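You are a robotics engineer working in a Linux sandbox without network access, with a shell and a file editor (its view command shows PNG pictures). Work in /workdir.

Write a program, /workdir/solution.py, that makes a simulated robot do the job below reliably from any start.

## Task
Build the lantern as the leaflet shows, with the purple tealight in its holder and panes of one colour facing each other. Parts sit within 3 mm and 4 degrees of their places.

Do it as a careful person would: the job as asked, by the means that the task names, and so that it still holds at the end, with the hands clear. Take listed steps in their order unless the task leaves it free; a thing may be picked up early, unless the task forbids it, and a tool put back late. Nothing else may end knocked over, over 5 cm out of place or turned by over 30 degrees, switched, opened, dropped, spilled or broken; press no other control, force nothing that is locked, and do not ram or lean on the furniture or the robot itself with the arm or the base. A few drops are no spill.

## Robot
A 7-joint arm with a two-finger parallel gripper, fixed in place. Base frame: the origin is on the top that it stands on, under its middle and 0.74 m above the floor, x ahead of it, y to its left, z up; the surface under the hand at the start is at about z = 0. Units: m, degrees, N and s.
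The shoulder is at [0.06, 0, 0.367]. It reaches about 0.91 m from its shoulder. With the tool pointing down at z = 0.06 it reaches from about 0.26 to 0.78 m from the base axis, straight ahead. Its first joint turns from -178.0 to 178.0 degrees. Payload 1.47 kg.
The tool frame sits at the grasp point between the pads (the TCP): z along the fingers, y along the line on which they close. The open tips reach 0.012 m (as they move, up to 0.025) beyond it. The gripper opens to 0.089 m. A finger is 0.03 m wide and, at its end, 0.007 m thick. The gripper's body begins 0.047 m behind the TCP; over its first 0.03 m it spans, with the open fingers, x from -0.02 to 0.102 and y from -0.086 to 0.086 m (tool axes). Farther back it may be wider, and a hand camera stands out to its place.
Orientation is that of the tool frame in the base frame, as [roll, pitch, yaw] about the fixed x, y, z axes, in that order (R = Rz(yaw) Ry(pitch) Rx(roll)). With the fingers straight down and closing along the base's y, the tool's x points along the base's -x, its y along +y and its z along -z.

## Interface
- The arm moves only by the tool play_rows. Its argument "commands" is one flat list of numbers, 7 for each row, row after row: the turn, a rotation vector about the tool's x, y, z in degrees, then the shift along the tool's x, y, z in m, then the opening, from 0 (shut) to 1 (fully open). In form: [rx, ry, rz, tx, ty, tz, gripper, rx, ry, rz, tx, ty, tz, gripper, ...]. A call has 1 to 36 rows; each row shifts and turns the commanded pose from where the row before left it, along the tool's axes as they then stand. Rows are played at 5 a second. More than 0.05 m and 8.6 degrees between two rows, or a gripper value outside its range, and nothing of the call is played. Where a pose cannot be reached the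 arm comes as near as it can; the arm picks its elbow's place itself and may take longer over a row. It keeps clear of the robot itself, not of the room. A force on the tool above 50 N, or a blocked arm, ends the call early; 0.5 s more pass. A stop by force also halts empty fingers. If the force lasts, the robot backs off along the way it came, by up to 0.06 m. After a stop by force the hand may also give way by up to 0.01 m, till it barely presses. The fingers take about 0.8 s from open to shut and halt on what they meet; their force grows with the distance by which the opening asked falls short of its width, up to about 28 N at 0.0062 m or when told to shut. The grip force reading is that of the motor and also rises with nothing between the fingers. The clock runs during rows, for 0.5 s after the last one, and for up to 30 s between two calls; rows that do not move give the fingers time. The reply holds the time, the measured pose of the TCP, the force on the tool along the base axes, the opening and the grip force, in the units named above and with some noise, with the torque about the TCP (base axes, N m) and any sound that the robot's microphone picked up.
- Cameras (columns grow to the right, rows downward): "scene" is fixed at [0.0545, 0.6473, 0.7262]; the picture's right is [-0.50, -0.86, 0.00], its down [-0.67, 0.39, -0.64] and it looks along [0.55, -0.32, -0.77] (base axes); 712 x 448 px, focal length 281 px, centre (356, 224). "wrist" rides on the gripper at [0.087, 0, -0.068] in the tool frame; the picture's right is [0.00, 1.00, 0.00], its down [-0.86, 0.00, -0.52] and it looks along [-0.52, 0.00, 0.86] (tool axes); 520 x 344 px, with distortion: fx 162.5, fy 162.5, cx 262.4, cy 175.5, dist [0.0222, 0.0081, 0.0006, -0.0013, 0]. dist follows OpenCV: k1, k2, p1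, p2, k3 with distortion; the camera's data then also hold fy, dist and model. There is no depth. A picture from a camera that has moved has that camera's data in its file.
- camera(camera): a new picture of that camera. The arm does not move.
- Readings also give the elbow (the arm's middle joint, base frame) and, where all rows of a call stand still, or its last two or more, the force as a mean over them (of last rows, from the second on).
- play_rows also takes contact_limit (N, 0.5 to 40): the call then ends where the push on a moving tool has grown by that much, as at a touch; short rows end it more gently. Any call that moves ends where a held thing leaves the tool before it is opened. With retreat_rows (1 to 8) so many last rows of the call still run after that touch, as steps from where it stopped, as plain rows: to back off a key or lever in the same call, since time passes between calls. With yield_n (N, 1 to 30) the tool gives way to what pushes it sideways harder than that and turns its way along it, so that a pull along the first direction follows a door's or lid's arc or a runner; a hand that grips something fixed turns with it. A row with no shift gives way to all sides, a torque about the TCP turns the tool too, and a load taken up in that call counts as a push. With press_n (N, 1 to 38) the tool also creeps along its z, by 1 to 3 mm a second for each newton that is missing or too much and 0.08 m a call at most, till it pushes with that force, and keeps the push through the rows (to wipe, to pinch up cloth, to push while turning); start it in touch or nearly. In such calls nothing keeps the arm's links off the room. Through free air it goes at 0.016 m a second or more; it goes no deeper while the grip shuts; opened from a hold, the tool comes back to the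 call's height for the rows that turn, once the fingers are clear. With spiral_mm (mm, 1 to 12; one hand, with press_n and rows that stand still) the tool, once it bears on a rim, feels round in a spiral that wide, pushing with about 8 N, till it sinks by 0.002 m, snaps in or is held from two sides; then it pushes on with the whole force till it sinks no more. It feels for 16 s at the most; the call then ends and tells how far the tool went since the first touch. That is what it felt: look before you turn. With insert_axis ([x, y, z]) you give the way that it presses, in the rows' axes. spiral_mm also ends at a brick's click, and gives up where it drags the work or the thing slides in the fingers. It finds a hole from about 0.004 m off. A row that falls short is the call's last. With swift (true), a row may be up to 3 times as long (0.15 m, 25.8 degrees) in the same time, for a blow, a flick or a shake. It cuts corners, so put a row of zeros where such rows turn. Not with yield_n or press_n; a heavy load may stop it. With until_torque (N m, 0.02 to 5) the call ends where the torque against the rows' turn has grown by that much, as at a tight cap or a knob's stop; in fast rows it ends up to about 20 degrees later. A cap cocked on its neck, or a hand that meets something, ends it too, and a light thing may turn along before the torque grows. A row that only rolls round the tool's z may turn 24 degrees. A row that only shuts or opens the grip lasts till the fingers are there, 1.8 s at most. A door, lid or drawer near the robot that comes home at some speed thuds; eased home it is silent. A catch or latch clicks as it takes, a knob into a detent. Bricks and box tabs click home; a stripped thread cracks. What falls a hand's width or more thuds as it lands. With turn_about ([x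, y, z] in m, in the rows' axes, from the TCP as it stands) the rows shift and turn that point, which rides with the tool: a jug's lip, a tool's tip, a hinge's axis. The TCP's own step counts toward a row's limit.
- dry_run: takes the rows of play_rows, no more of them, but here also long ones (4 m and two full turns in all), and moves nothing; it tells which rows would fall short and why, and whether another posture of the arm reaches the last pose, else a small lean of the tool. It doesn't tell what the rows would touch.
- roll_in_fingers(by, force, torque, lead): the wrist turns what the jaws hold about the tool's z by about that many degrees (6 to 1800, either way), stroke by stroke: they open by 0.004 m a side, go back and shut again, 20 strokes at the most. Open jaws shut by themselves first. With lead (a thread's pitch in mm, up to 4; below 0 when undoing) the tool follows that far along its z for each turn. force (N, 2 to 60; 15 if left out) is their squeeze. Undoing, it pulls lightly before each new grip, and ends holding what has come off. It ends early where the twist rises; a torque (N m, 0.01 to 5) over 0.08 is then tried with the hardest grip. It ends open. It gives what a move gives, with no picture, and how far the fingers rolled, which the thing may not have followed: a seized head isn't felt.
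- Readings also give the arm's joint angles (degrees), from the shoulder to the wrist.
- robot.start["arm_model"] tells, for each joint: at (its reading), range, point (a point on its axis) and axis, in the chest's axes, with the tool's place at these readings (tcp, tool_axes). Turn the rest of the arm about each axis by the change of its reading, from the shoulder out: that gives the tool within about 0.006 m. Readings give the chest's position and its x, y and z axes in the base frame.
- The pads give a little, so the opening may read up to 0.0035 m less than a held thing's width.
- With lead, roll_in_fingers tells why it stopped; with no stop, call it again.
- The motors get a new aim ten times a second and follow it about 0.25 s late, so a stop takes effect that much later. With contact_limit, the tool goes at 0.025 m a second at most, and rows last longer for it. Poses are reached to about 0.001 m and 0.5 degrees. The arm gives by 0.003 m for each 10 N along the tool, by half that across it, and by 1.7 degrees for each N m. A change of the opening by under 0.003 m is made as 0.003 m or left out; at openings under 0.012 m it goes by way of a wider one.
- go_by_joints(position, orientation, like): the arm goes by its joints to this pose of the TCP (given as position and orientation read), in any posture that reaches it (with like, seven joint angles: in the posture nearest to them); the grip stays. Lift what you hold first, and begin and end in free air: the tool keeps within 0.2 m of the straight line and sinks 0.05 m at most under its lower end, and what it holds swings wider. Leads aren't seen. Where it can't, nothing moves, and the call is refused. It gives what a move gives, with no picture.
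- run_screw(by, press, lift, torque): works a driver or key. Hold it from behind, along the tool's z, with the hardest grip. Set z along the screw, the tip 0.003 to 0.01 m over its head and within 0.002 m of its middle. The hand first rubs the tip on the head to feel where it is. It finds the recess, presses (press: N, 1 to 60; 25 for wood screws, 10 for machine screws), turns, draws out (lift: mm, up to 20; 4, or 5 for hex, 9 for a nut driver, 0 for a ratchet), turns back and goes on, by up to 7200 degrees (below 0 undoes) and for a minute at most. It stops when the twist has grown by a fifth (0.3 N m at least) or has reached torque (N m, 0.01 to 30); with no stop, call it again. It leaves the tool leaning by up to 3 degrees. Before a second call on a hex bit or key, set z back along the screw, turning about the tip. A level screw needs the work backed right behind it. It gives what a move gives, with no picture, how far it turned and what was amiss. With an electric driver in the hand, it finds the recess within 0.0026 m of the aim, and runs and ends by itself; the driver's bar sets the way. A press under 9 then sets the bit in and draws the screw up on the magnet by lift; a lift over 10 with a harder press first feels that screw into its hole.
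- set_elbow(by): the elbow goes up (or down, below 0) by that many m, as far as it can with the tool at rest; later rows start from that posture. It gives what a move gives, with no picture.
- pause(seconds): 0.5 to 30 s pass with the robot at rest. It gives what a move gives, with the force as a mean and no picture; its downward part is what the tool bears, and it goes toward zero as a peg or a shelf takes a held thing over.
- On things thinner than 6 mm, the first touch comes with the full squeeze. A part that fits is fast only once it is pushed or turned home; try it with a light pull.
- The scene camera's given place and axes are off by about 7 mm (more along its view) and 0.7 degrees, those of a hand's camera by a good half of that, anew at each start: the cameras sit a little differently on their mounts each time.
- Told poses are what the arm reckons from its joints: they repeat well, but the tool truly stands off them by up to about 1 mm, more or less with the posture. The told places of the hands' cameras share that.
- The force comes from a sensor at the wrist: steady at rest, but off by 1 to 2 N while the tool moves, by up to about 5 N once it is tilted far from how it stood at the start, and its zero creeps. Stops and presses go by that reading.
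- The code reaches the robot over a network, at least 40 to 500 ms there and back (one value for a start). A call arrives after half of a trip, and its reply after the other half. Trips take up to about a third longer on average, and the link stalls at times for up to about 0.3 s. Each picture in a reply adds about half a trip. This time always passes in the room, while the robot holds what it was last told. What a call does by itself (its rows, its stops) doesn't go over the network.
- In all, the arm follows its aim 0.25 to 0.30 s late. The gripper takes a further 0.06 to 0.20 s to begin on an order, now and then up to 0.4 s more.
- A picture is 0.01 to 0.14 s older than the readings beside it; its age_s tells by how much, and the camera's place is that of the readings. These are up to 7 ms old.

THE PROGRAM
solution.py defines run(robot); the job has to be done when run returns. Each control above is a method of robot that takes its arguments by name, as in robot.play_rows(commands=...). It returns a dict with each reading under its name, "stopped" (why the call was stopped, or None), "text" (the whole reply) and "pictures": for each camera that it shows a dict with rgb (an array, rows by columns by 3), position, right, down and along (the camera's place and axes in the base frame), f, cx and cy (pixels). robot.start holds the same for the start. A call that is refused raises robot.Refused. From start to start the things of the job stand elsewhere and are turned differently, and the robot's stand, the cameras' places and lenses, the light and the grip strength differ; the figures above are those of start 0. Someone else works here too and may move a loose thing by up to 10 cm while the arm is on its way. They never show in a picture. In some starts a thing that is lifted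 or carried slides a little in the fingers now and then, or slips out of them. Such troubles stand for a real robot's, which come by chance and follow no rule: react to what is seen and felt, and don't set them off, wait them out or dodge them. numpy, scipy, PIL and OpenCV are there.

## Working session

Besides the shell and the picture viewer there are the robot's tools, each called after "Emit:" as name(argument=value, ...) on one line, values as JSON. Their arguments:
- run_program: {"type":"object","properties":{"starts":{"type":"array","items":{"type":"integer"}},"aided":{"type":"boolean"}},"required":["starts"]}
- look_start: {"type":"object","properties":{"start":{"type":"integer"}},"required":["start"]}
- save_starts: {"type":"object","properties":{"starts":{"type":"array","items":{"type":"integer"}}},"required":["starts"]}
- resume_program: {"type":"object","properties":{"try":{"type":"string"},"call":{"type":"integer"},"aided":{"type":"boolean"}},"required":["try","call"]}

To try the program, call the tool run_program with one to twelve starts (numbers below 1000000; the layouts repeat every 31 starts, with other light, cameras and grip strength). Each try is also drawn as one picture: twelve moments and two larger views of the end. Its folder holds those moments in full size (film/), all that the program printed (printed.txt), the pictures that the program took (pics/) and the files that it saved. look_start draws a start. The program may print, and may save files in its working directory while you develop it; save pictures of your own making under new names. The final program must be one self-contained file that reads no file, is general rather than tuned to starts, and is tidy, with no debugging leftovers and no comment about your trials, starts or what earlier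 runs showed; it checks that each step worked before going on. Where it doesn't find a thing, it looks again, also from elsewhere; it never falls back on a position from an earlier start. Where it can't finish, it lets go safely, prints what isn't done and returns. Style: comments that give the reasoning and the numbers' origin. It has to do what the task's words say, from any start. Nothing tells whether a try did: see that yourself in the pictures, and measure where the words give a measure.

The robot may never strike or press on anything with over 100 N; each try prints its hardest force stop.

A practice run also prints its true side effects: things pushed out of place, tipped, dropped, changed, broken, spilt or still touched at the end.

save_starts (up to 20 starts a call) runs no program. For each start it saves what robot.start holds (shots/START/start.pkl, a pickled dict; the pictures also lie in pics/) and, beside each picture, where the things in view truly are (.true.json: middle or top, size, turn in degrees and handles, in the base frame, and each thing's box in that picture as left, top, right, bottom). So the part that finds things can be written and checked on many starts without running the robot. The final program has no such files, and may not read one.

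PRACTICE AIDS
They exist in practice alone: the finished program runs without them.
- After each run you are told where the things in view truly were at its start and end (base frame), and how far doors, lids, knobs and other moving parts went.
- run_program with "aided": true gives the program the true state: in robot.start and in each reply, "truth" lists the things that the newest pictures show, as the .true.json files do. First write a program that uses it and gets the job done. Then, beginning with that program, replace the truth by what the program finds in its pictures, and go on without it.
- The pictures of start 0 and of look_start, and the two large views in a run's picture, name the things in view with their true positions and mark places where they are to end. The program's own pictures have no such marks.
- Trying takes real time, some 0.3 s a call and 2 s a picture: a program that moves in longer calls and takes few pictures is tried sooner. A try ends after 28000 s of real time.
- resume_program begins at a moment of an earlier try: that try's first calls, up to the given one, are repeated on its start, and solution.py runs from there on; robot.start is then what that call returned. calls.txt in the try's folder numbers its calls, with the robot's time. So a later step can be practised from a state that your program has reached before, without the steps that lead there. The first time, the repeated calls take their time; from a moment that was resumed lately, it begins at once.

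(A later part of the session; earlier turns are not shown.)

```bash
cd /workdir && cat src/50_find.py src/60_cell.py
```

```text
# --------------------------------------------------------------------------
# Finding things by their colours
# --------------------------------------------------------------------------

TABLE_SIZE = 0.80, 1.20     # measured in the scene pictures


def tints(view):
    """log(red / green), log(blue / green) and log(green): light and shade change only the last."""
    red, green, blue = np.log(cv2.GaussianBlur(view.rgb, (0, 0), 0.7) + 6).transpose(2, 0, 1)
    return np.dstack([red - green, blue - green, green])


def tints_at(view, points):
    return tints(view)[tuple(view.project(points).round().astype(int).T[::-1])]


def table_tint(samples):
    """The table's pale green is the least red of the bright colours under the hand."""
    bright = samples[samples[:, 2] > np.median(samples[:, 2])]
    return np.median(bright[bright[:, 0] <= np.percentile(bright[:, 0], 30)], 0)


def find_table(views, hand):
    """The table top's pose: x points away from the robot and y along the table."""
    cell, count = 0.01, 280
    ticks = (np.arange(count) - count / 2) * cell
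    points = np.stack(np.meshgrid(ticks, ticks, [0.0]), -1).reshape(-1, 3)
    votes = np.zeros(len(points), np.float32)
    for view in views:
        seen = view.sees(points, PEDESTAL)
        samples = tints_at(view, points[seen])
        near = np.linalg.norm(points[seen, :2] - hand[:2, 3], axis=1) < 0.35
        off = np.abs(samples - table_tint(samples[near]))
        # Other colours count little against it, since things stand on the table too.
        votes[seen] += np.where((off < (0.05, 0.06, 0.7)).all(1), 1, -0.15)
    fits = []
    for angle in np.arange(-135, 45):
        M = cv2.getRotationMatrix2D((count / 2, count / 2), float(angle), 1)
        turned = cv2.warpAffine(votes.reshape(count, count), M, (count, count))
        covered = cv2.blur(turned, tuple(round(side / cell) for side in TABLE_SIZE))
        _, score, _, middle = cv2.minMaxLoc(covered)
        fits.append((score, angle, *ticks[list(middle)] - cell / 2))
    _, angle, x, y = max(fits)
    return turn(z=angle) @ shift(x, y) @ turn(z=180 * (x < 0))


# The middle and the spread of each material's tints, less the table's in the same picture.
MATERIALS = {"table": ((0.00, 0.00, -0.1), (0.02, 0.02, 0.4)),
             "wall": ((0.10, -0.01, -0.9), (0.035, 0.035, 0.5)),
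             "pine": ((0.21, -0.22, -0.15), (0.05, 0.05, 0.3)),
             "red": ((0.95, 0.00, -1.0), (0.15, 0.06, 0.4)),
             "paper": ((0.08, 0.00, 0.15), (0.03, 0.03, 0.25)),
             "slate": ((0.05, 0.07, -0.5), (0.02, 0.02, 0.3)),
             "brass": ((0.30, -0.85, -0.4), (0.11, 0.22, 0.5)),
             "purple": ((0.30, 0.36, -0.25), (0.08, 0.1, 0.3)),
             "walnut": ((0.36, -0.22, -0.95), (0.06, 0.08, 0.35)),
             "copper": ((0.54, -0.25, -0.9), (0.08, 0.08, 0.5)),
             "orange": ((0.43, -0.50, -0.55), (0.1, 0.13, 0.3)),
             "green": ((-0.12, -0.38, -0.55), (0.15, 0.09, 0.35))}
CELL = 0.004


def material_shares(view, table):
    """For each material, a picture of how likely each pixel is to show it."""
    points = apply(table, lattice(np.arange(-0.39, 0.4, 0.02), np.arange(-0.59, 0.6, 0.02), 0.0))
    tint = tints(view) - table_tint(tints_at(view, points[view.sees(points, PEDESTAL)]))
    odds = np.array([np.exp(-0.5 * (((tint - middle) / spread) ** 2).sum(2))
                     for middle, spread in MATERIALS.values()], np.float32)
    return dict(zip(MATERIALS, odds / (odds.sum(0) + 0.003)))


def template(kind):
    """Points in a part, weighted up, and points in a shell round it, weighted down."""
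    ends = corners(kind.boxes)
    margin = 0.012 if np.ptp(ends[:, 0]) > 0.2 else 0.006
    room = 2 * margin * np.array([1, 1, len(kind.levels) > 1])      # none above, if its level is known
    low, high = ends.min(0) - room, ends.max(0) + room
    points = np.random.default_rng(0).uniform(low, high, (5000, 3))
    gap = outside(points, kind.boxes)
    inner, outer = points[gap < -MM][:60], points[(gap > margin) & (gap < 2 * margin)][:80]
    weights = np.r_[np.full(len(inner), 1 / len(inner)), np.full(len(outer), -1 / len(outer))]
    return np.vstack([inner, outer]), weights


def pane_step(pane, views, screens):
    """How much of a pane's tint lies just under its top edge and not just over it: 0 to about 1.

    In the lantern the posts hide a pane's sides, and other panes show through it.
    """
    tint, jumps = np.array(MATERIALS[pane.kind.material][0][:2]), []
    for view in views:
        eye = apply(inverse(pane.pose), view.eye) - (0, 0, pane.kind.height)
        square_on = abs(eye[1]) / np.linalg.norm(eye[1:])
        if square_on > 0.25:
            off = 0.003 + 0.002 / square_on     # clear of the edge's thickness and of the blur
            under, above = (apply(pane.pose, lattice(np.linspace(-0.032, 0.032, 17), 0.0, z))
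                            for z in (pane.kind.height - off, pane.kind.height + off))
            seen = view.sees(under, screens) & view.sees(above, screens)
            jumps += list((tints_at(view, under[seen]) - tints_at(view, above[seen]))[:, :2] @ tint)
    return np.median(jumps) / (tint @ tint) if jumps else 0.0


class Volume:
    """The space over the table: for each cell, the share of views that show a material there."""

    def __init__(self, views, table, materials, screens):
        self.views, self.screens = views, screens
        self.corner = table @ shift(-TABLE_SIZE[0] / 2, -TABLE_SIZE[1] / 2)
        size = [round(side / CELL) for side in (*TABLE_SIZE, 0.28)]
        sums = np.zeros((*size[::-1], len(materials) + 1), np.float32)
        for view in views:
            shares, shown = material_shares(view, table), view.unhidden(screens)
            picture = np.dstack([shares[material] for material in materials] + [shown])
            picture = cv2.undistort(picture, view.pinhole, view.distortion) * shown[..., None]
            for level, layer in enumerate(sums):
                plane = inverse(view.pose) @ self.corner @ shift(z=level * CELL)
                M = view.pinhole @ plane[:3, [0, 1, 3]] * (CELL, CELL, 1)
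                layer += cv2.warpPerspective(picture, M, size[:2],
                                             flags=cv2.INTER_LINEAR | cv2.WARP_INVERSE_MAP)
        # The extra view in the divisor makes a cell count for less where few views see it.
        self.shares = {m: sums[..., i] / (sums[..., -1] + 1) for i, m in enumerate(materials)}

    def candidates(self, kind, tilt):
        """Parts at this tilt with much of their colour inside and little round them, best first."""
        points, weights = template(kind)
        rows, columns = self.shares[kind.material].shape[1:]
        pad = 70        # cells; more than the leaflet's half diagonal
        padded = np.pad(self.shares[kind.material], pad, mode="edge")
        stances = [shift(z=level) @ kind.resting(tilt, yaw)
                   for yaw, level in itertools.product(kind.yaws, kind.levels)]
        scores = np.zeros((len(stances), rows, columns), np.float32)
        for stance, score in zip(stances, scores):
            cells = np.round(apply(stance, points) / CELL).astype(int) + pad
            for weight, (x, y, z) in zip(weights, cells):
                cv2.scaleAdd(padded[z, y:y + rows, x:x + columns], weight, score, score)
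        best = scores.max(0)
        apart = max(7, int(np.ptp(corners(kind.boxes), axis=0)[:2].min() / CELL))
        peaks = np.argwhere((best == ndimage.maximum_filter(best, apart)) & (best > 0.05))
        for y, x in sorted(map(tuple, peaks), key=lambda peak: -best[peak]):
            stance = stances[scores[:, y, x].argmax()]
            yield best[y, x], Part(kind, self.corner @ shift(x * CELL, y * CELL) @ stance)

    def sharpen(self, part, screens):
        """Fits a candidate to its edges and returns the share found.

        Colour tells least about the height, and about which side of a board is the longer one.
        """
        kind, fits = part.kind, []
        reaches = (20, 12, 8, 5, 3) if kind in (LEAFLET, BOARD) else NARROW
        for z, angle in itertools.product((0, -0.011, 0.011) if len(kind.levels) > 1 else (0,),
                                          (0, 90) if kind is BOARD else (0,)):
            guess = Part(kind, shift(z=z) @ part.pose @ turn(z=angle))
            if corners(guess.boxes)[:, 2].min() > -0.006:
                hiding = screens + (guess.footing if kind is not LEAFLET else [])
                fits.append(fit(kind, guess.pose, self.views, kind.spread, hiding, reaches))
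        part.pose, share = max(fits, key=by_share)
        return share

    def find(self, kind, count, known=(), odds=lambda part: 1.0):
        """Up to `count` parts of a kind that don't run into the known ones or each other."""
        points, weights = template(kind)

        def free(part, others):
            # The base and the holder have hollows for other parts to sit in.
            taken = [b for other in others if other.kind not in (BASE, HOLDER) for b in other.boxes]
            core = apply(part.pose, points[weights > 0])
            return not taken or np.mean(outside(core, taken) < 0.003) < 0.35

        rated, found = [], []
        for tilt in kind.tilts if count else ():
            rough = (pair for pair in self.candidates(kind, tilt) if free(pair[1], known))
            for score, part in itertools.islice(rough, count + 4):
                rating = score * self.sharpen(part, [*self.screens, *opaque(known)])
                part.rating = rating  # DEV
                if rating > 0.035:      # parts in plain view rate 0.12 or more
                    rated.append((-rating * odds(part), part))
        for _, part in sorted(rated, key=by_cost):
            if len(found) < count and free(part, [*known, *found]):
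                found.append(part)
        return found

    def bareness(self):
        """A 48 mm grid on the table top, and how far each point is inside (or below 0 outside) its bare parts."""
        bare = np.pad(self.shares["table"][0] > 0.4, 1)
        depth = (ndimage.distance_transform_edt(bare) - ndimage.distance_transform_edt(~bare))[1::12, 1::12]
        rows, columns = np.indices(depth.shape).reshape(2, -1)
        return apply(self.corner, np.c_[columns, rows, 0 * rows] * 12 * CELL), depth.ravel() * CELL


# --------------------------------------------------------------------------
# Moving and looking among the things on the table
# --------------------------------------------------------------------------

TABLE = box((-2, 2), (-2, 2), (-0.1, 0))
# In the table's frame: the wall behind it, a shelf 0.72 m up, and the racks at both its ends.
ROOM = np.array([box((0.38, 0.6), (-0.8, 0.8), (0, 1)), box((0.05, 0.6), (-0.8, 0.8), (0.71, 1)),
                 box((-0.6, 0.6), (0.62, 0.8), (0, 1)), box((-0.6, 0.6), (-0.8, -0.62), (0, 1))])
# Room for things that have not been found: as tall as the leaflet at first, then as a full tray.
TALL, LOW = (box((-2, 2), (-2, 2), (-0.1, z)) for z in (0.28, 0.07))
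HEAP = box((-0.034, 0.034), (-0.034, 0.034), (0, 0.055))     # a piece of the tray, or of what else lies about
FINGERS = [0, 1, 4, 5]      # the fingers' ends among the hand's boxes
HOVER = 0.045               # this far over a grip, the fingertips are 15 mm clear of any part


def hover(T, height=HOVER):
    """The tool's pose drawn upward, square to the jaws so that they pass the part's sides."""
    up = (0, 0, 1) - T[2, 1] * T[:3, 1]
    return shift(*height * up / np.linalg.norm(up)) @ T


class Cell:
    """The robot, and what it knows of the things round it."""

    def __init__(self, robot):
        self.robot, self.arm = robot, Arm(robot)
        self.kinematics = self.arm.kinematics
        self.mount_error = np.zeros(6)
        pictures = robot.start["pictures"]
        self.first_view = View(pictures["wrist"], self.arm.pose, FULL_GAP, self.mount_error)
        scene = View(pictures["scene"], self.arm.pose, FULL_GAP, np.zeros(6))
        self.table = find_table([scene, self.first_view], self.arm.pose)
        self.clutter, self.racks, self.heaps = TALL, [], []
        self.fixed, self.loose, self.built = [], [], []     # the first built part is the base
        self.held = self.grip = None

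    def parts(self, *but):
        return [part for part in self.fixed + self.loose + self.built if part not in but]

    def obstacles(self, *but):
        return np.array([*PEDESTAL, TABLE, *self.table @ ROOM, *self.racks,
                         *(b for part in self.parts(*but) for b in part.boxes)])

    def screens(self, *but):
        """The boxes that may hide a part."""
        in_hand = list(self.arm.pose @ carried(self.held.kind, self.grip)) if self.held else []
        return [*PEDESTAL, *self.racks, *opaque(self.parts(*but)), *in_hand]

    def outline(self):
        """The boxes that ride with the tool."""
        in_hand = carried(self.held.kind, self.grip) if self.held else []
        return np.array([*hand_boxes(self.arm.gap), *in_hand])

    def elbow_room(self, joints, obstacles):
        """Whether the forearm is clear of all but the pedestal, which the robot minds itself."""
        return (joints is not None
                and clearance(self.kinematics.forearm(joints), obstacles[len(PEDESTAL):]) > 0.01)

    def strain(self, T, grip, obstacles):
        """How awkward it is to grip or let go at a pose; infinite where hand or arm can't."""
        hand = hand_boxes(grip.opening)
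        hands = np.array([T @ hand_boxes(grip.width), T @ hand, hover(T, 0.02) @ hand, hover(T) @ hand])
        fingers = clearance(hands[:, FINGERS], obstacles)
        if fingers < -0.0002:
            return np.inf
        # Only the fingers may go down among the heaps, and feel their way there.
        body = clearance(np.delete(hands[1:], FINGERS, 1), [*obstacles, *self.heaps])
        if body < 0.004:
            return np.inf
        joints = self.kinematics.solve(T)
        if not self.elbow_room(joints, obstacles) or self.kinematics.solve(hover(T), joints) is None:
            return np.inf
        # About one point each: 5 mm less room for a finger, 10 mm for the body, a wrist rolled
        # by 130 degrees, and an elbow 10 degrees nearer to straight or 4 degrees to its stop.
        return (max(0.0, 0.01 - fingers) * 200 + (0.03 - body) * 100 + (joints[6] / 130) ** 2
                + max(0.0, 70 - joints[3]) / 10 + max(0.0, joints[3] - 174) / 4)

    def eased(self, T, height):
        """T raised to a height, and drawn into the easy middle of the arm's reach, under the shelf."""
        outward = (T[:3, 3] - self.kinematics.shoulder) * (1, 1, 0)
        radius = np.linalg.norm(outward)
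        ease = outward * (np.clip(radius, 0.32, 0.58) / radius - 1)
        return shift(*ease[:2], max(height, min(T[2, 3], 0.36)) - T[2, 3]) @ T

    def climbs(self, T, height):
        """Ways from T up to a height: straight, toward easier reach, or first out from under something."""
        top = self.eased(T, height)
        rise = shift(z=(top - T)[2, 3])
        yield [T, rise @ T]
        for share in (0.0, 0.4, 0.7):
            yield [T, between(T, rise @ T, share), top]
        for length, angle in itertools.product((0.04, 0.08), range(0, 360, 45)):
            aside = shift(*length * unit(angle)) @ T
            yield [T, aside, rise @ aside]

    def find_way(self, start, goal, outline, obstacles):
        """The lowest clear way to the goal: up in lines, across by the joints, down in lines."""
        kinematics = self.kinematics

        def climb(T, height, margin):
            # A tight end is allowed, as long as the way does not make it tighter.
            margin = min(margin, clearance(T @ outline, obstacles) - 0.002)
            awkward = kinematics.solve(T) is None       # as the arm may stand at the start
            for way in self.climbs(T, height):
                poses = [P for A, B in zip(way, way[1:]) for P in steps(A, B, 0.012)]
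                samples = poses[-1:] if awkward else poses[::-5]
                if (all(clearance(P @ outline, obstacles) > margin for P in poses)
                        and all(self.elbow_room(kinematics.solve(P), obstacles) for P in samples)):
                    return way
            return None

        def clear(joints):
            boxes = kinematics.forward(joints)[0] @ outline
            return (clearance(boxes, [*obstacles, self.clutter]) > 0.02
                    and self.elbow_room(joints, obstacles))

        for margin, height in itertools.product((0.012, 0.004), np.arange(0.12, 0.41, 0.035)):
            up = climb(start, height, margin)
            down = up and climb(goal, height, margin)
            if down:
                ends = kinematics.solve(up[-1]), kinematics.solve(down[-1])
                if all(map(clear, np.linspace(*ends, int(np.ptp(ends, axis=0).max() / 1.5) + 2))):
                    return up[1:], ends, down[::-1]
        return None

    def travel(self, goal, **guard):
        """Goes to the goal, the last stretch under the guard; False if there is no clear way."""
        way = self.find_way(self.arm.aim, goal, self.outline(), self.obstacles())
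        if way is None:
            return False
        up, joints, down = way
        self.move(*up)
        # The robot goes the faster the longer the hop, so a load is carried in short ones.
        self.check(self.arm.swing(down[0], *joints, hop_size=12 if self.held else 45))
        self.move(*down[1:], **guard)
        return True

    def move(self, *poses, **guard):
        for T in poses:
            if not np.allclose(T, self.arm.aim):
                self.check(self.arm.line(T, **guard))

    def check(self, stopped):
        if stopped:
            raise Trouble(f"the arm stopped on its way ({stopped})")

    def picture(self):
        picture = self.robot.camera(camera="wrist")["pictures"]["wrist"]
        return View(picture, self.arm.pose, self.arm.gap, self.mount_error)

    def picture_from(self, T):
        """A picture past the open fingers, or None if there is no clear way to that pose."""
        if not self.travel(T):
            return None
        if self.arm.opening < 1:
            self.arm.grip(FULL_GAP)
        return self.picture()

    def look_at(self, part, side):
        """Takes a picture of a part from about `side` degrees round from straight beyond it.

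        Near 45 degrees from above, a round part's outline tells the most about its lean.
        """
        azimuth = self.kinematics.azimuth(part.middle)
        camera = (inverse(self.first_view.tool) @ self.first_view.told)[:3, 3]
        obstacles, options = [*self.obstacles(), self.clutter], []
        screens = self.screens(part) if part.kind is not LANTERN else opaque(self.fixed + self.loose)
        for far, slant, aside, twist, outward in itertools.product(
                (0.17, 0.21, 0.26, 0.32), (45, 30), (0, 25, -25), (0, 45, -45), (0, 25)):
            toward = unit(azimuth + side + aside)
            eye = part.middle + far * (np.sin(np.radians(slant)) * toward
                                       + (0, 0, np.cos(np.radians(slant))))
            T = turn(*-outward * unit(azimuth + 90)) @ hand_down(azimuth + side + aside + twist)
            T[:3, 3] = eye - T[:3, :3] @ camera
            if clearance(T @ hand_boxes(FULL_GAP), obstacles) > 0.022:
                points = apply(part.pose, part.kind.edges(apply(inverse(part.pose), eye))[::3, :3])
                unseen = 1 - self.first_view.moved(T).sees(points, screens).mean()
                cost = 12 * far - slant / 20 + abs(aside) / 30 + abs(twist) / 90 + outward / 30
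                options.append((cost + 6 * unseen, T))
        reachable = (T for _, T in sorted(options, key=by_cost) if self.kinematics.solve(T) is not None)
        return next(filter(None, map(self.picture_from, itertools.islice(reachable, 12))), None)

    def look_round(self, part, sides):
        if wrap(bearing(self.arm.aim[:3, 0]) - self.kinematics.azimuth(self.arm.aim[:3, 3])) > 0:
            sides = sides[::-1]         # begin on the side that the camera is on
        views = [view for view in (self.look_at(part, side) for side in sides) if view]
        if not views:
            raise Trouble(f"there is no room to look at the {part.kind.name}")
        return views

    def look_over_table(self, stagger):
        """Pictures of the whole table top, from an outer and an inner ring above it."""
        ahead, views = bearing(self.table[:3, 0]), []
        outer = [(angle, 0.56, 0, 3) for angle in (-15, 17, 49, 81)]
        inner = [(angle, 0.38, 155, 8) for angle in (75, 45, 15, -15)]
        for angle, farthest, twist, pitch in outer + inner:
            azimuth = ahead + angle + stagger
            for radius in np.arange(farthest, 0.3, -0.03):
                place = self.kinematics.shoulder * (1, 1, 0) + radius * unit(azimuth) + (0, 0, 0.35)
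                T = shift(*place) @ hand_down(azimuth + twist, pitch)
                if clearance(T @ hand_boxes(FULL_GAP), self.table @ ROOM) > 0.025:
                    view = self.picture_from(T)
                    if view:
                        views.append(view)
                        break
        if len(views) < 4:
            raise Trouble("there is no room to look over the table")
        return views
```

```bash
cd /workdir && cat src/65_lookout.py src/70_plan.py
```

```text
class Lookout(Cell):
    """Keeps what is known of the parts true to what the hand's camera shows."""

    def __init__(self, robot):
        super().__init__(robot)
        self.places = leaflet_places()
        self.unsure = []        # the open places that a part may have got into
        self.doubted = []       # finds that a closer look has not borne out
        self.taken = []         # parts as they stood when they were drawn from their racks
        self.spots = []         # free spots on the table
        self.stuck = 0          # setbacks since a part last went in

    @property
    def base(self):
        return self.built[0]

    def built_in(self, kind):
        return [part for part in self.built if part.kind is kind]

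    def open_places(self, kind=None):
        filled = [part.place for part in self.built]
        return [place for place in self.places if place not in filled and kind in (None, place.kind)]

    def survey(self, stagger):
        """Finds everything on the table, and sees what is built in."""
        self.clutter = TALL
        views = self.look_over_table(stagger)
        volume = Volume(views, self.table, ("slate", "paper", "pine", "table"), PEDESTAL)
        self.locate_base(volume)
        leaflet = volume.find(LEAFLET, 1)
        if not leaflet:
            raise Trouble("the leaflet was not found")
        self.fixed = leaflet + volume.find(BOARD, 2)
        grid, bareness = volume.bareness()
        note("found fixed", *[f"{p.rating:.2f}/{err(p)}" for p in self.fixed])
        materials = list({place.kind.material for place in self.places})
        volume = Volume(views, self.table, materials, [*PEDESTAL, *opaque(leaflet)])
        self.find_loose(volume, leaflet)
        self.clutter, before = LOW, list(self.built)
        if len(self.built) == 1 and self.calibrate(self.look_round(self.base, (-135, -45, 45, 135))) < 0.5:
            raise Trouble("the base is not where it was seen")
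        if len(self.built) > 1 or self.unsure:
            self.check_lantern(2 * stagger)
        if self.built != before:
            self.find_loose(volume, leaflet)
        strange = outside(grid, [b for part in self.parts() for b in part.boxes + part.footing]) > 0.03
        self.spots = grid[bareness > 0.07]
        self.heaps = [shift(*point) @ HEAP for point in grid[strange & (bareness < -0.01)]]
        # A part that stays hidden may come into view as others go, so it holds up only its own step.
        for place in self.open_places()[:None if self.stuck < 2 else 1]:
            if sum(part.kind is place.kind for part in self.loose) < len(self.open_places(place.kind)):
                raise Trouble(f"one {place.kind.name} was not found")

    def find_loose(self, volume, leaflet):
        self.loose = []
        for kind in HOLDER, TEALIGHT, CAP, FRAME, ORANGE, GREEN, POST:      # the least mistakable first
            known = leaflet + self.built + self.loose
            for part in volume.find(kind, len(self.open_places(kind)), known, self.odds):
                part.pose = next(iter(self.racked_poses(part)), part.pose)
                note("found", kind.name, part.rating, err(part))
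                self.loose.append(part)
        # A rack stays when its part is taken, and runs on from one post to the next.
        racks = [b for part in self.loose + self.taken for b in part.footing]
        posts = [b for part in self.loose + self.taken if part.kind is POST for b in part.footing]
        racks += [shift(*(B - A)[:3, 3] / 2) @ A
                  for A, B in itertools.combinations(posts, 2) if 0.01 < distance(A, B) < 0.06]
        self.racks = [b for b in racks if any(clearance(b, board.boxes) < 0 for board in self.fixed[1:])]

    def odds(self, part):
        """A thing can lean or lie in many more ways than stand, so such poses fit more often by chance."""
        tilt = min(lean(part.pose), 180 - lean(part.pose))
        doubts = sum(np.linalg.norm(part.middle - other.middle) < 0.015
                     for other in self.doubted if other.kind is part.kind)
        likely = np.interp(tilt, (8, 20, 70, 85), (1, 0.6, 0.6, 1))
        if self.racked_poses(part):
            # Seen through panes, their rack looks like posts; the real ones have a board of their own.
            among_panes = any(distance(part.pose, other.pose) < 0.15 for other in self.loose
                              if isinstance(other.kind, Pane) and other.footing)
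            likely = 0.5 if among_panes and part.kind is POST else 2.0
        return likely * 0.5 ** doubts

    def racked_poses(self, part):
        """What stands on a board, or in a socket, is square to that and at a known height."""
        x, y = part.middle[:2]
        unders = [board for board in self.fixed[1:] if outside([(x, y, 0.006)], board.boxes) < 0.005]
        in_base = np.abs(apply(inverse(self.base.pose), part.middle)[:2])
        if part.kind is POST and np.linalg.norm(in_base - CORNER) < 0.008:
            unders = [self.base]
        poses = []
        for pose, under in itertools.product(part.poses, unders):
            if part.kind.racked and lean(pose) < 8:
                spin = wrap(bearing((inverse(under.pose) @ pose)[:3, 0]), 90)
                poses.append(shift(x, y, part.kind.racked) @ turn(z=bearing(pose[:3, 0]) - spin))
        return poses

    def usual_poses(self, part):
        """How such a part mostly rests near its pose, and how far it may be off from that."""
        kind, pose = part.kind, part.pose
        levels = [shift(*part.middle[:2], z) for z in (0, BOARD.height)]
        usual = [(racked, (0.003, 0.003, 0.0001, 1.5, 1.5, 0.2)) for racked in self.racked_poses(part)]
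        if kind.alike is ALL_ROUND and lean(pose) < 12:         # flat on the table or a board
            usual += [(T, (0.003, 0.003, 0.0002, 0.2, 0.2, 1)) for T in levels if distance(T, pose) < 0.005]
        if kind is POST and 20 < lean(pose) < 160:              # on one of its faces
            usual += [(pose @ turn(z=wrap(bearing(pose[2]), 90)), (0.003, 0.003, 0.005, 3, 3, 0.3))]
        if kind.flip is not None and 80 < lean(pose) < 100 and part.middle[2] < 0.025:      # lying flat
            flat = kind.resting(90, bearing(pose[:3, 2]) + 90)
            usual += [(T @ flat, (0.003, 0.0002, 0.005, 0.2, 3, 0.2)) for T in levels]
        return usual

    def locate_base(self, volume):
        found = volume.find(BASE, 1)
        note("found base", *[f"{p.rating:.2f}/{err(p)}" for p in found])
        if len(self.built) > 1:
            # With a lantern on it little of its colour shows, so its old place is tried as well.
            spins = [bearing((inverse(self.base.pose) @ part.pose)[:3, 0]) for part in found]
            guesses = [part.pose @ turn(z=wrap(spin, 90) - spin) for part, spin in zip(found, spins)]
            self.refit_built(self.base, volume.views, guesses)
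        elif found:
            self.built = found
            self.calibrate(volume.views)
        else:
            raise Trouble("the base was not found")

    def calibrate(self, views):
        """Fits the base and the error of the camera's told place together.

        The base lies flat on the table, so views from all round leave no doubt about either.
        The error's spread is that of the camera's mount, from the robot's description.
        """
        self.base.pose, share = fit(BASE, self.base.pose, views, BASE.spread, self.screens(self.base),
                                    WIDE, mount_spread=(0.003, 0.003, 0.007, 0.4, 0.4, 0.4))
        note("calibrated", self.mount_error[:3] * 1000, self.mount_error[3:], share, err(self.base))
        return share

    def refit_built(self, part, views, guesses=(), least=0.0):
        """Moves the lantern to where one of its flat parts is seen, if enough of that shows.

        In its right place half of its edges are found or more; by chance, up to a third.
        A move by less than `least` is put down to the measurement.
        """
        screens = self.screens(part)
        views = [view for view in views if (view.eye - part.middle)[2] > 0.07]
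        if sum(len(shown_edges(part.kind, part.pose, view, screens)) for view in views) < 25:
            return
        pose, share = max((fit(part.kind, guess, views, BASE.spread, screens, reaches)
                           for guess in (part.pose, *guesses) for reaches in (NARROW, WIDE)), key=by_share)
        note("  lantern moved", (pose - part.pose)[:3, 3] * 1000, rotvec(pose @ inverse(part.pose))[2], share, err(Part(part.kind, pose)))
        if share < 0.35:
            raise Trouble("the lantern is not where it was")
        step = pose @ inverse(part.pose)
        if share > 0.55 and np.abs(corners(step @ part.boxes) - corners(part.boxes)).max() > least:
            for built in self.built:
                built.pose = step @ built.pose

    def sits(self, part, views, screens):
        """Fits a part within the play of its place, and tells whether it is seen there."""
        kind = part.kind
        part.pose = seat = self.base.pose @ part.place.pose
        if isinstance(kind, Pane):
            note("  sits", kind.name, pane_step(part, views, screens), err(part))
            return pane_step(part, views, screens) > 0.2       # an empty place reads under 0.1
        # A post can lean by 3 degrees in its socket, which is too far for one fit to follow.
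        tilts = [2.2 * unit(angle) for angle in range(0, 360, 45) if kind is POST]
        fits = []
        for tilt in [np.zeros(3), *tilts]:
            pivot = seat @ shift(z=0.008) @ turn(*tilt)
            pose, share = fit(kind, pivot @ shift(z=-0.008), views, kind.play, screens, TIGHT, pivot)
            fits.append((pose, share - 0.06 * tilt.any()))
        part.pose, share = max(fits, key=by_share)
        note("  sits", kind.name, share, apply(inverse(seat) @ part.pose, (0, 0, kind.height)) * 1000, err(part))
        if part in self.built:      # what has gone in seldom comes out again
            return share > kind.proof - 0.1
        if kind is POST:
            pose, clear = face_grooves(part.pose, views, screens)
            note("    grooves", clear, np.allclose(pose, part.pose))
            if clear > 0.12 and not np.allclose(pose, part.pose):
                return False
        return share > kind.proof

    def check_lantern(self, stagger=0):
        """Measures where the lantern stands and how its posts lean, and sees what has gone in."""
        room = Part(LANTERN if self.built_in(TEALIGHT) else BASE, self.base.pose)
        views = self.look_round(room, (stagger - 120, stagger, stagger + 120))
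        self.refit_built(self.base, views)
        for place in list(self.unsure):
            part = Part(place.kind, self.base.pose @ place.pose, place)
            itself = [other for other in self.loose
                      if other.kind is part.kind and np.linalg.norm(other.middle - part.middle) < 0.02]
            if self.sits(part, views, self.screens(*itself)):
                self.loose = [other for other in self.loose if other not in itself]
                self.built.append(part)
                self.unsure.remove(place)
                self.stuck = 0
        for post in self.built_in(POST):
            # Once panes are in, they hold the posts and hide many of their edges.
            if not self.sits(post, views, self.screens(post)) and self.built[-1].kind is POST:
                self.built.remove(post)
                self.loose.append(post)
                self.unsure.append(post.place)

    def inspect(self, part):
        """Measures a loose part's pose from close by; False if a post's grooves don't show."""
        kind = part.kind
        views = self.look_round(part, (-120, 0, 120) if kind.alike is ALL_ROUND else (-60, 0, 60))
        self.measure(part, views)
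        if kind is not POST:
            return True
        for side in (None, 180, 120, -120):
            if side is not None:
                views += filter(None, [self.look_at(part, side)])
            part.pose, clear = face_grooves(part.pose, views, self.screens(part))
            note("  grooves", clear, err(part))
            if clear > 0.07:
                return True
        return False

    def measure(self, part, views):
        """Fits a part from several guesses, since an edge may be taken for its neighbour."""
        kind, screens = part.kind, self.screens(part)
        spread = (0.005, 0.005, 0.005, 5, 5, 5)
        guesses = [shift(z=z) @ part.pose for z in (0, -0.006, 0.006)]
        if kind.alike is ALL_ROUND:     # these often rest on a board's edge, tilted by up to 25 degrees
            guesses += [part.pose @ kind.tilted(*18 * unit(a)[:2]) for a in range(0, 360, 60)]
            spread = (0.005, 0.005, 0.005, 20, 20, 1)
        elif kind.flip is not None:
            guesses += [part.pose @ shift(z=z) for z in (-0.012, 0.012)]
        if kind is POST:                # its outline changes little as it turns about its length
            guesses += [part.pose @ turn(z=angle) for angle in (22, 45, 67)]
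        pose, share = max((fit(kind, guess, views, spread, screens, reaches)
                           for guess in guesses for reaches in (NARROW, WIDE)), key=by_share)
        note("measured", kind.name, share, err(Part(kind, pose)), len(views))
        usual = [fit(kind, guess, views, play, screens, reaches) for reaches in (NARROW, WIDE)
                 for guess, play in self.usual_poses(part) + self.usual_poses(Part(kind, pose))]
        if usual: note("  usual", max(usual, key=by_share)[1], err(Part(kind, max(usual, key=by_share)[0])))
        # A fit that is free in every way finds up to a tenth more edges by chance.
        pose, share = max([(pose, share - 0.12), *usual], key=by_share)
        if share < 0.37:
            self.doubted.append(part)
            raise Trouble(f"the {kind.name} is not where it was seen")
        part.pose = pose
        part.level()

    def measure_held(self, view):
        """Held by its round hole or by thin edges, a part turns and shifts by some degrees and mm."""
        kind, tool, fits = self.held.kind, view.tool, []
        jaws = shift(*tool[:3, 3]) @ turn(z=bearing(tool[:3, 1]) - 90)
        in_jaws = inverse(jaws) @ tool @ inverse(self.grip.pose)
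        # So near the camera a pixel is 0.5 mm, and the grain of the wood shows as edges too.
        twists = [turn(z=a) if kind is FRAME else turn(y=2 * a) for a in (0, -3, 3)]
        for along, twist, reaches in itertools.product((0, -0.005, 0.005), twists, (WIDE, (20, 12, *WIDE))):
            pivot = jaws @ shift(along) @ twist
            fits.append(fit(kind, pivot @ in_jaws, [view], (0.004, 0.001, 0.002, 1, 2, 3), (), reaches, pivot))
        pose, share = max(fits, key=by_share)
        note("  held", (pose - tool @ inverse(self.grip.pose))[:3, 3] * 1000, rotvec(pose @ self.grip.pose @ inverse(tool)), share, err(Part(kind, pose)))
        if share > 0.5:
            self.grip = self.grip._replace(pose=inverse(pose) @ tool)

    def expect(self, part):
        """Makes sure, with the hand over it, that nobody has moved a part since it was measured."""
        kind, view, screens = part.kind, self.picture(), self.screens(part)
        if len(shown_edges(kind, part.pose, view, screens)) > 25:
            pose, share = fit(kind, part.pose, [view], (0.002, 0.002, 0.002, 2, 2, 2), screens)
            note("  expect", (Part(kind, pose).middle - part.middle) * 1000, share)
            if share < 0.3 or np.linalg.norm(Part(kind, pose).middle - part.middle) > 0.005:
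                raise Trouble(f"the {kind.name} has been moved")


# --------------------------------------------------------------------------
# Choosing how to take a part and put it down
# --------------------------------------------------------------------------

# The part's pose now, the grip on it, its pose when put down, and the height it is let go at.
Plan = namedtuple("Plan", "pose grip target drop")


def over(target, grip, entry):
    """The tool's pose with the part 25 mm over the mouth of its seat."""
    return shift(z=entry + 0.025) @ target @ grip.pose


class Planner(Lookout):

    def __init__(self, robot):
        super().__init__(robot)
        self.missed = []        # the tool's poses at grips that have failed

    def rated(self, pose, choices, obstacles):
        """Those of the grips that hand and arm can make at a pose, the easiest first."""
        options = [(grip.cost + self.strain(pose @ grip.pose, grip, obstacles), grip) for grip in choices]
        return [grip for cost, grip in sorted(options, key=by_cost) if cost < np.inf]

    def ways_to_take(self, part, obstacles):
        options = []
        for pose, grip in itertools.product(part.poses, part.kind.grips):
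            T = pose @ grip.pose
            if T[2, 2] < -0.4:
                misses = sum(distance(T, other) < 0.02 and abs(T[:3, 1] @ other[:3, 1]) > 0.9
                             for other in self.missed)
                strain = self.strain(T, grip, obstacles)
                if strain == np.inf and grip.opening > grip.width + 0.011:
                    # In a tight spot 4 mm of room each side will do; parts are measured to 1 or 2.
                    grip = grip._replace(opening=grip.width + 0.008)
                    strain = 2 + self.strain(T, grip, obstacles)
                # With the jaws level, both fingers reach equally far down the part's sides.
                options.append((grip.cost + 6 * abs(T[2, 1]) + 4 * misses + strain, pose, grip))
        return sorted((option for option in options if option[0] < np.inf), key=by_cost)

    def plans(self, part, targets, drops, obstacles):
        """Plans that bring a part to one of the target poses, the easiest first."""
        kind, options, strains = part.kind, [], {}
        for cost, pose, grip in self.ways_to_take(part, obstacles):
            if len(options) > 20 and cost > min(options, key=by_cost)[0] + 2:
                break
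            for target, angle, drop in itertools.product(targets, kind.alike, drops):
                target = target @ turn(z=angle)
                T = shift(z=drop + 0.002) @ target @ grip.pose
                key = (*(T * 1e4).round().flat, grip.opening)
                if key not in strains:
                    strains[key] = self.strain(T, grip, obstacles)
                if strains[key] < np.inf:
                    options.append((cost + strains[key] + 100 * drop, Plan(pose, grip, target, drop)))
        note("  plans", len(options), *[option[0] for option in sorted(options, key=by_cost)[:1]])
        return [plan for _, plan in sorted(options, key=by_cost)]

    def has_way(self, part, plan, entry, gone=()):
        """Whether the hand can get to the part, and from there with it to the target."""
        kind, grip, T = part.kind, plan.grip, plan.pose @ plan.grip.pose
        loaded = np.array([*hand_boxes(grip.width), *carried(kind, grip)])
        return (self.find_way(self.arm.aim, hover(T), hand_boxes(grip.opening), self.obstacles(*gone))
                and self.find_way(hover(T, kind.lift), over(plan.target, grip, entry), loaded,
                                  self.obstacles(part, *gone)))

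    def seats(self, kind):
        return [self.base.pose @ place.pose for place in self.open_places(kind)]

    def plan_to_seat(self, part, gone=()):
        """A plan that brings a part to one of its open seats, once the parts `gone` are away."""
        plans = self.plans(part, self.seats(part.kind), part.kind.drops, self.obstacles(part, *gone))
        # Neighbours in the list are much alike, so the later tries skip ever more of them.
        tries = [plans[n * n] for n in range(12) if n * n < len(plans)]
        return next((plan for plan in tries if self.has_way(part, plan, part.kind.entry, gone)), None)

    def plan_set_down(self, part):
        """A plan that sets a part on the bare table, so that it can go from there to its seat."""
        kind, obstacles = part.kind, self.obstacles(part)
        spots = self.spots[outside(self.spots, [b for other in self.loose for b in other.boxes]) > 0.09]
        reach = np.linalg.norm((spots - self.kinematics.shoulder)[:, :2], axis=1)
        order = np.argsort(4 * abs(reach - 0.45) + np.linalg.norm(spots - part.middle, axis=1))
        for spot, tilt in itertools.product(spots[order[:9:3]], kind.stands):
            targets = [shift(*spot) @ kind.resting(tilt, yaw) for yaw in range(0, 360, 45)]
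            tried = []
            for plan in self.plans(part, targets, (0.0,), obstacles):
                if len(tried) < 8 and not any(np.allclose(plan.target, T) for T in tried):
                    tried.append(plan.target)
                    if self.has_way(part, plan, 0) and self.plans(
                            Part(kind, plan.target), self.seats(kind), kind.drops, obstacles):
                        return plan
        return None

    def plan_drag(self, part):
        """Where to press the shut fingertips on a lying post or pane, and the shift that frees it."""
        kind, obstacles, axis = part.kind, self.obstacles(part), bearing(part.pose[:3, 2])
        if kind.flip is None or not 60 < lean(part.pose) < 120:
            return None
        half, touches = np.ptp(corners(kind.boxes)[:, 1]) / 2, []
        for z in np.linspace(0.008, kind.height - 0.008, 7):
            top = shift(*apply(part.pose, (0, 0, z)) + (0, 0, half + MM)) @ turn(z=axis)
            # Pressed far from its middle, a part swings round as it is drawn.
            touches += grips([top @ way for way in turned(QUARTERS)], 0.0, STEEP, 0.0, 50 * abs(z - kind.middle))
        touches = self.rated(np.eye(4), touches, obstacles)
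        raised, options = shift(z=0.004) @ part.boxes, []       # clear of what it lies on
        walls = np.delete(obstacles, len(PEDESTAL), 0)
        for length, angle in itertools.product((0.025, 0.05, 0.09, 0.13), range(0, 360, 30)):
            way = [shift(*share * length * unit(axis + angle)) for share in np.linspace(0, 1, 7)]
            gaps = [clearance(step @ raised, [*walls, *self.heaps]) for step in way]
            if min(gaps) > min(gaps[0], 0.0) - MM and gaps[-1] > 0.002:
                options.append((length - 4 * gaps[-1], way))
        for _, way in sorted(options, key=by_cost)[:12]:
            clear = (grip for grip in touches
                     if all(self.strain(step @ grip.pose, grip, obstacles) < np.inf for step in way[2::2]))
            touch = next(clear, None)
            if touch and self.ways_to_take(Part(kind, way[-1] @ part.pose), obstacles):
                return touch.pose, way[-1]
        return None

    def in_the_way(self, part):
        """One of the fewest loose parts that have to go before a part can be taken, or None."""
        apart = {other: min(np.linalg.norm(other.middle - end.middle) for end in (part, self.base))
                 for other in self.loose if other is not part}
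        near = [other for other in sorted(apart, key=apart.get)[:4] if apart[other] < 0.16]
        groups = (group for size in (1, 2, 3) for group in itertools.combinations(near, size))
        return next((group[0] for group in groups if self.plan_to_seat(part, group)), None)
```

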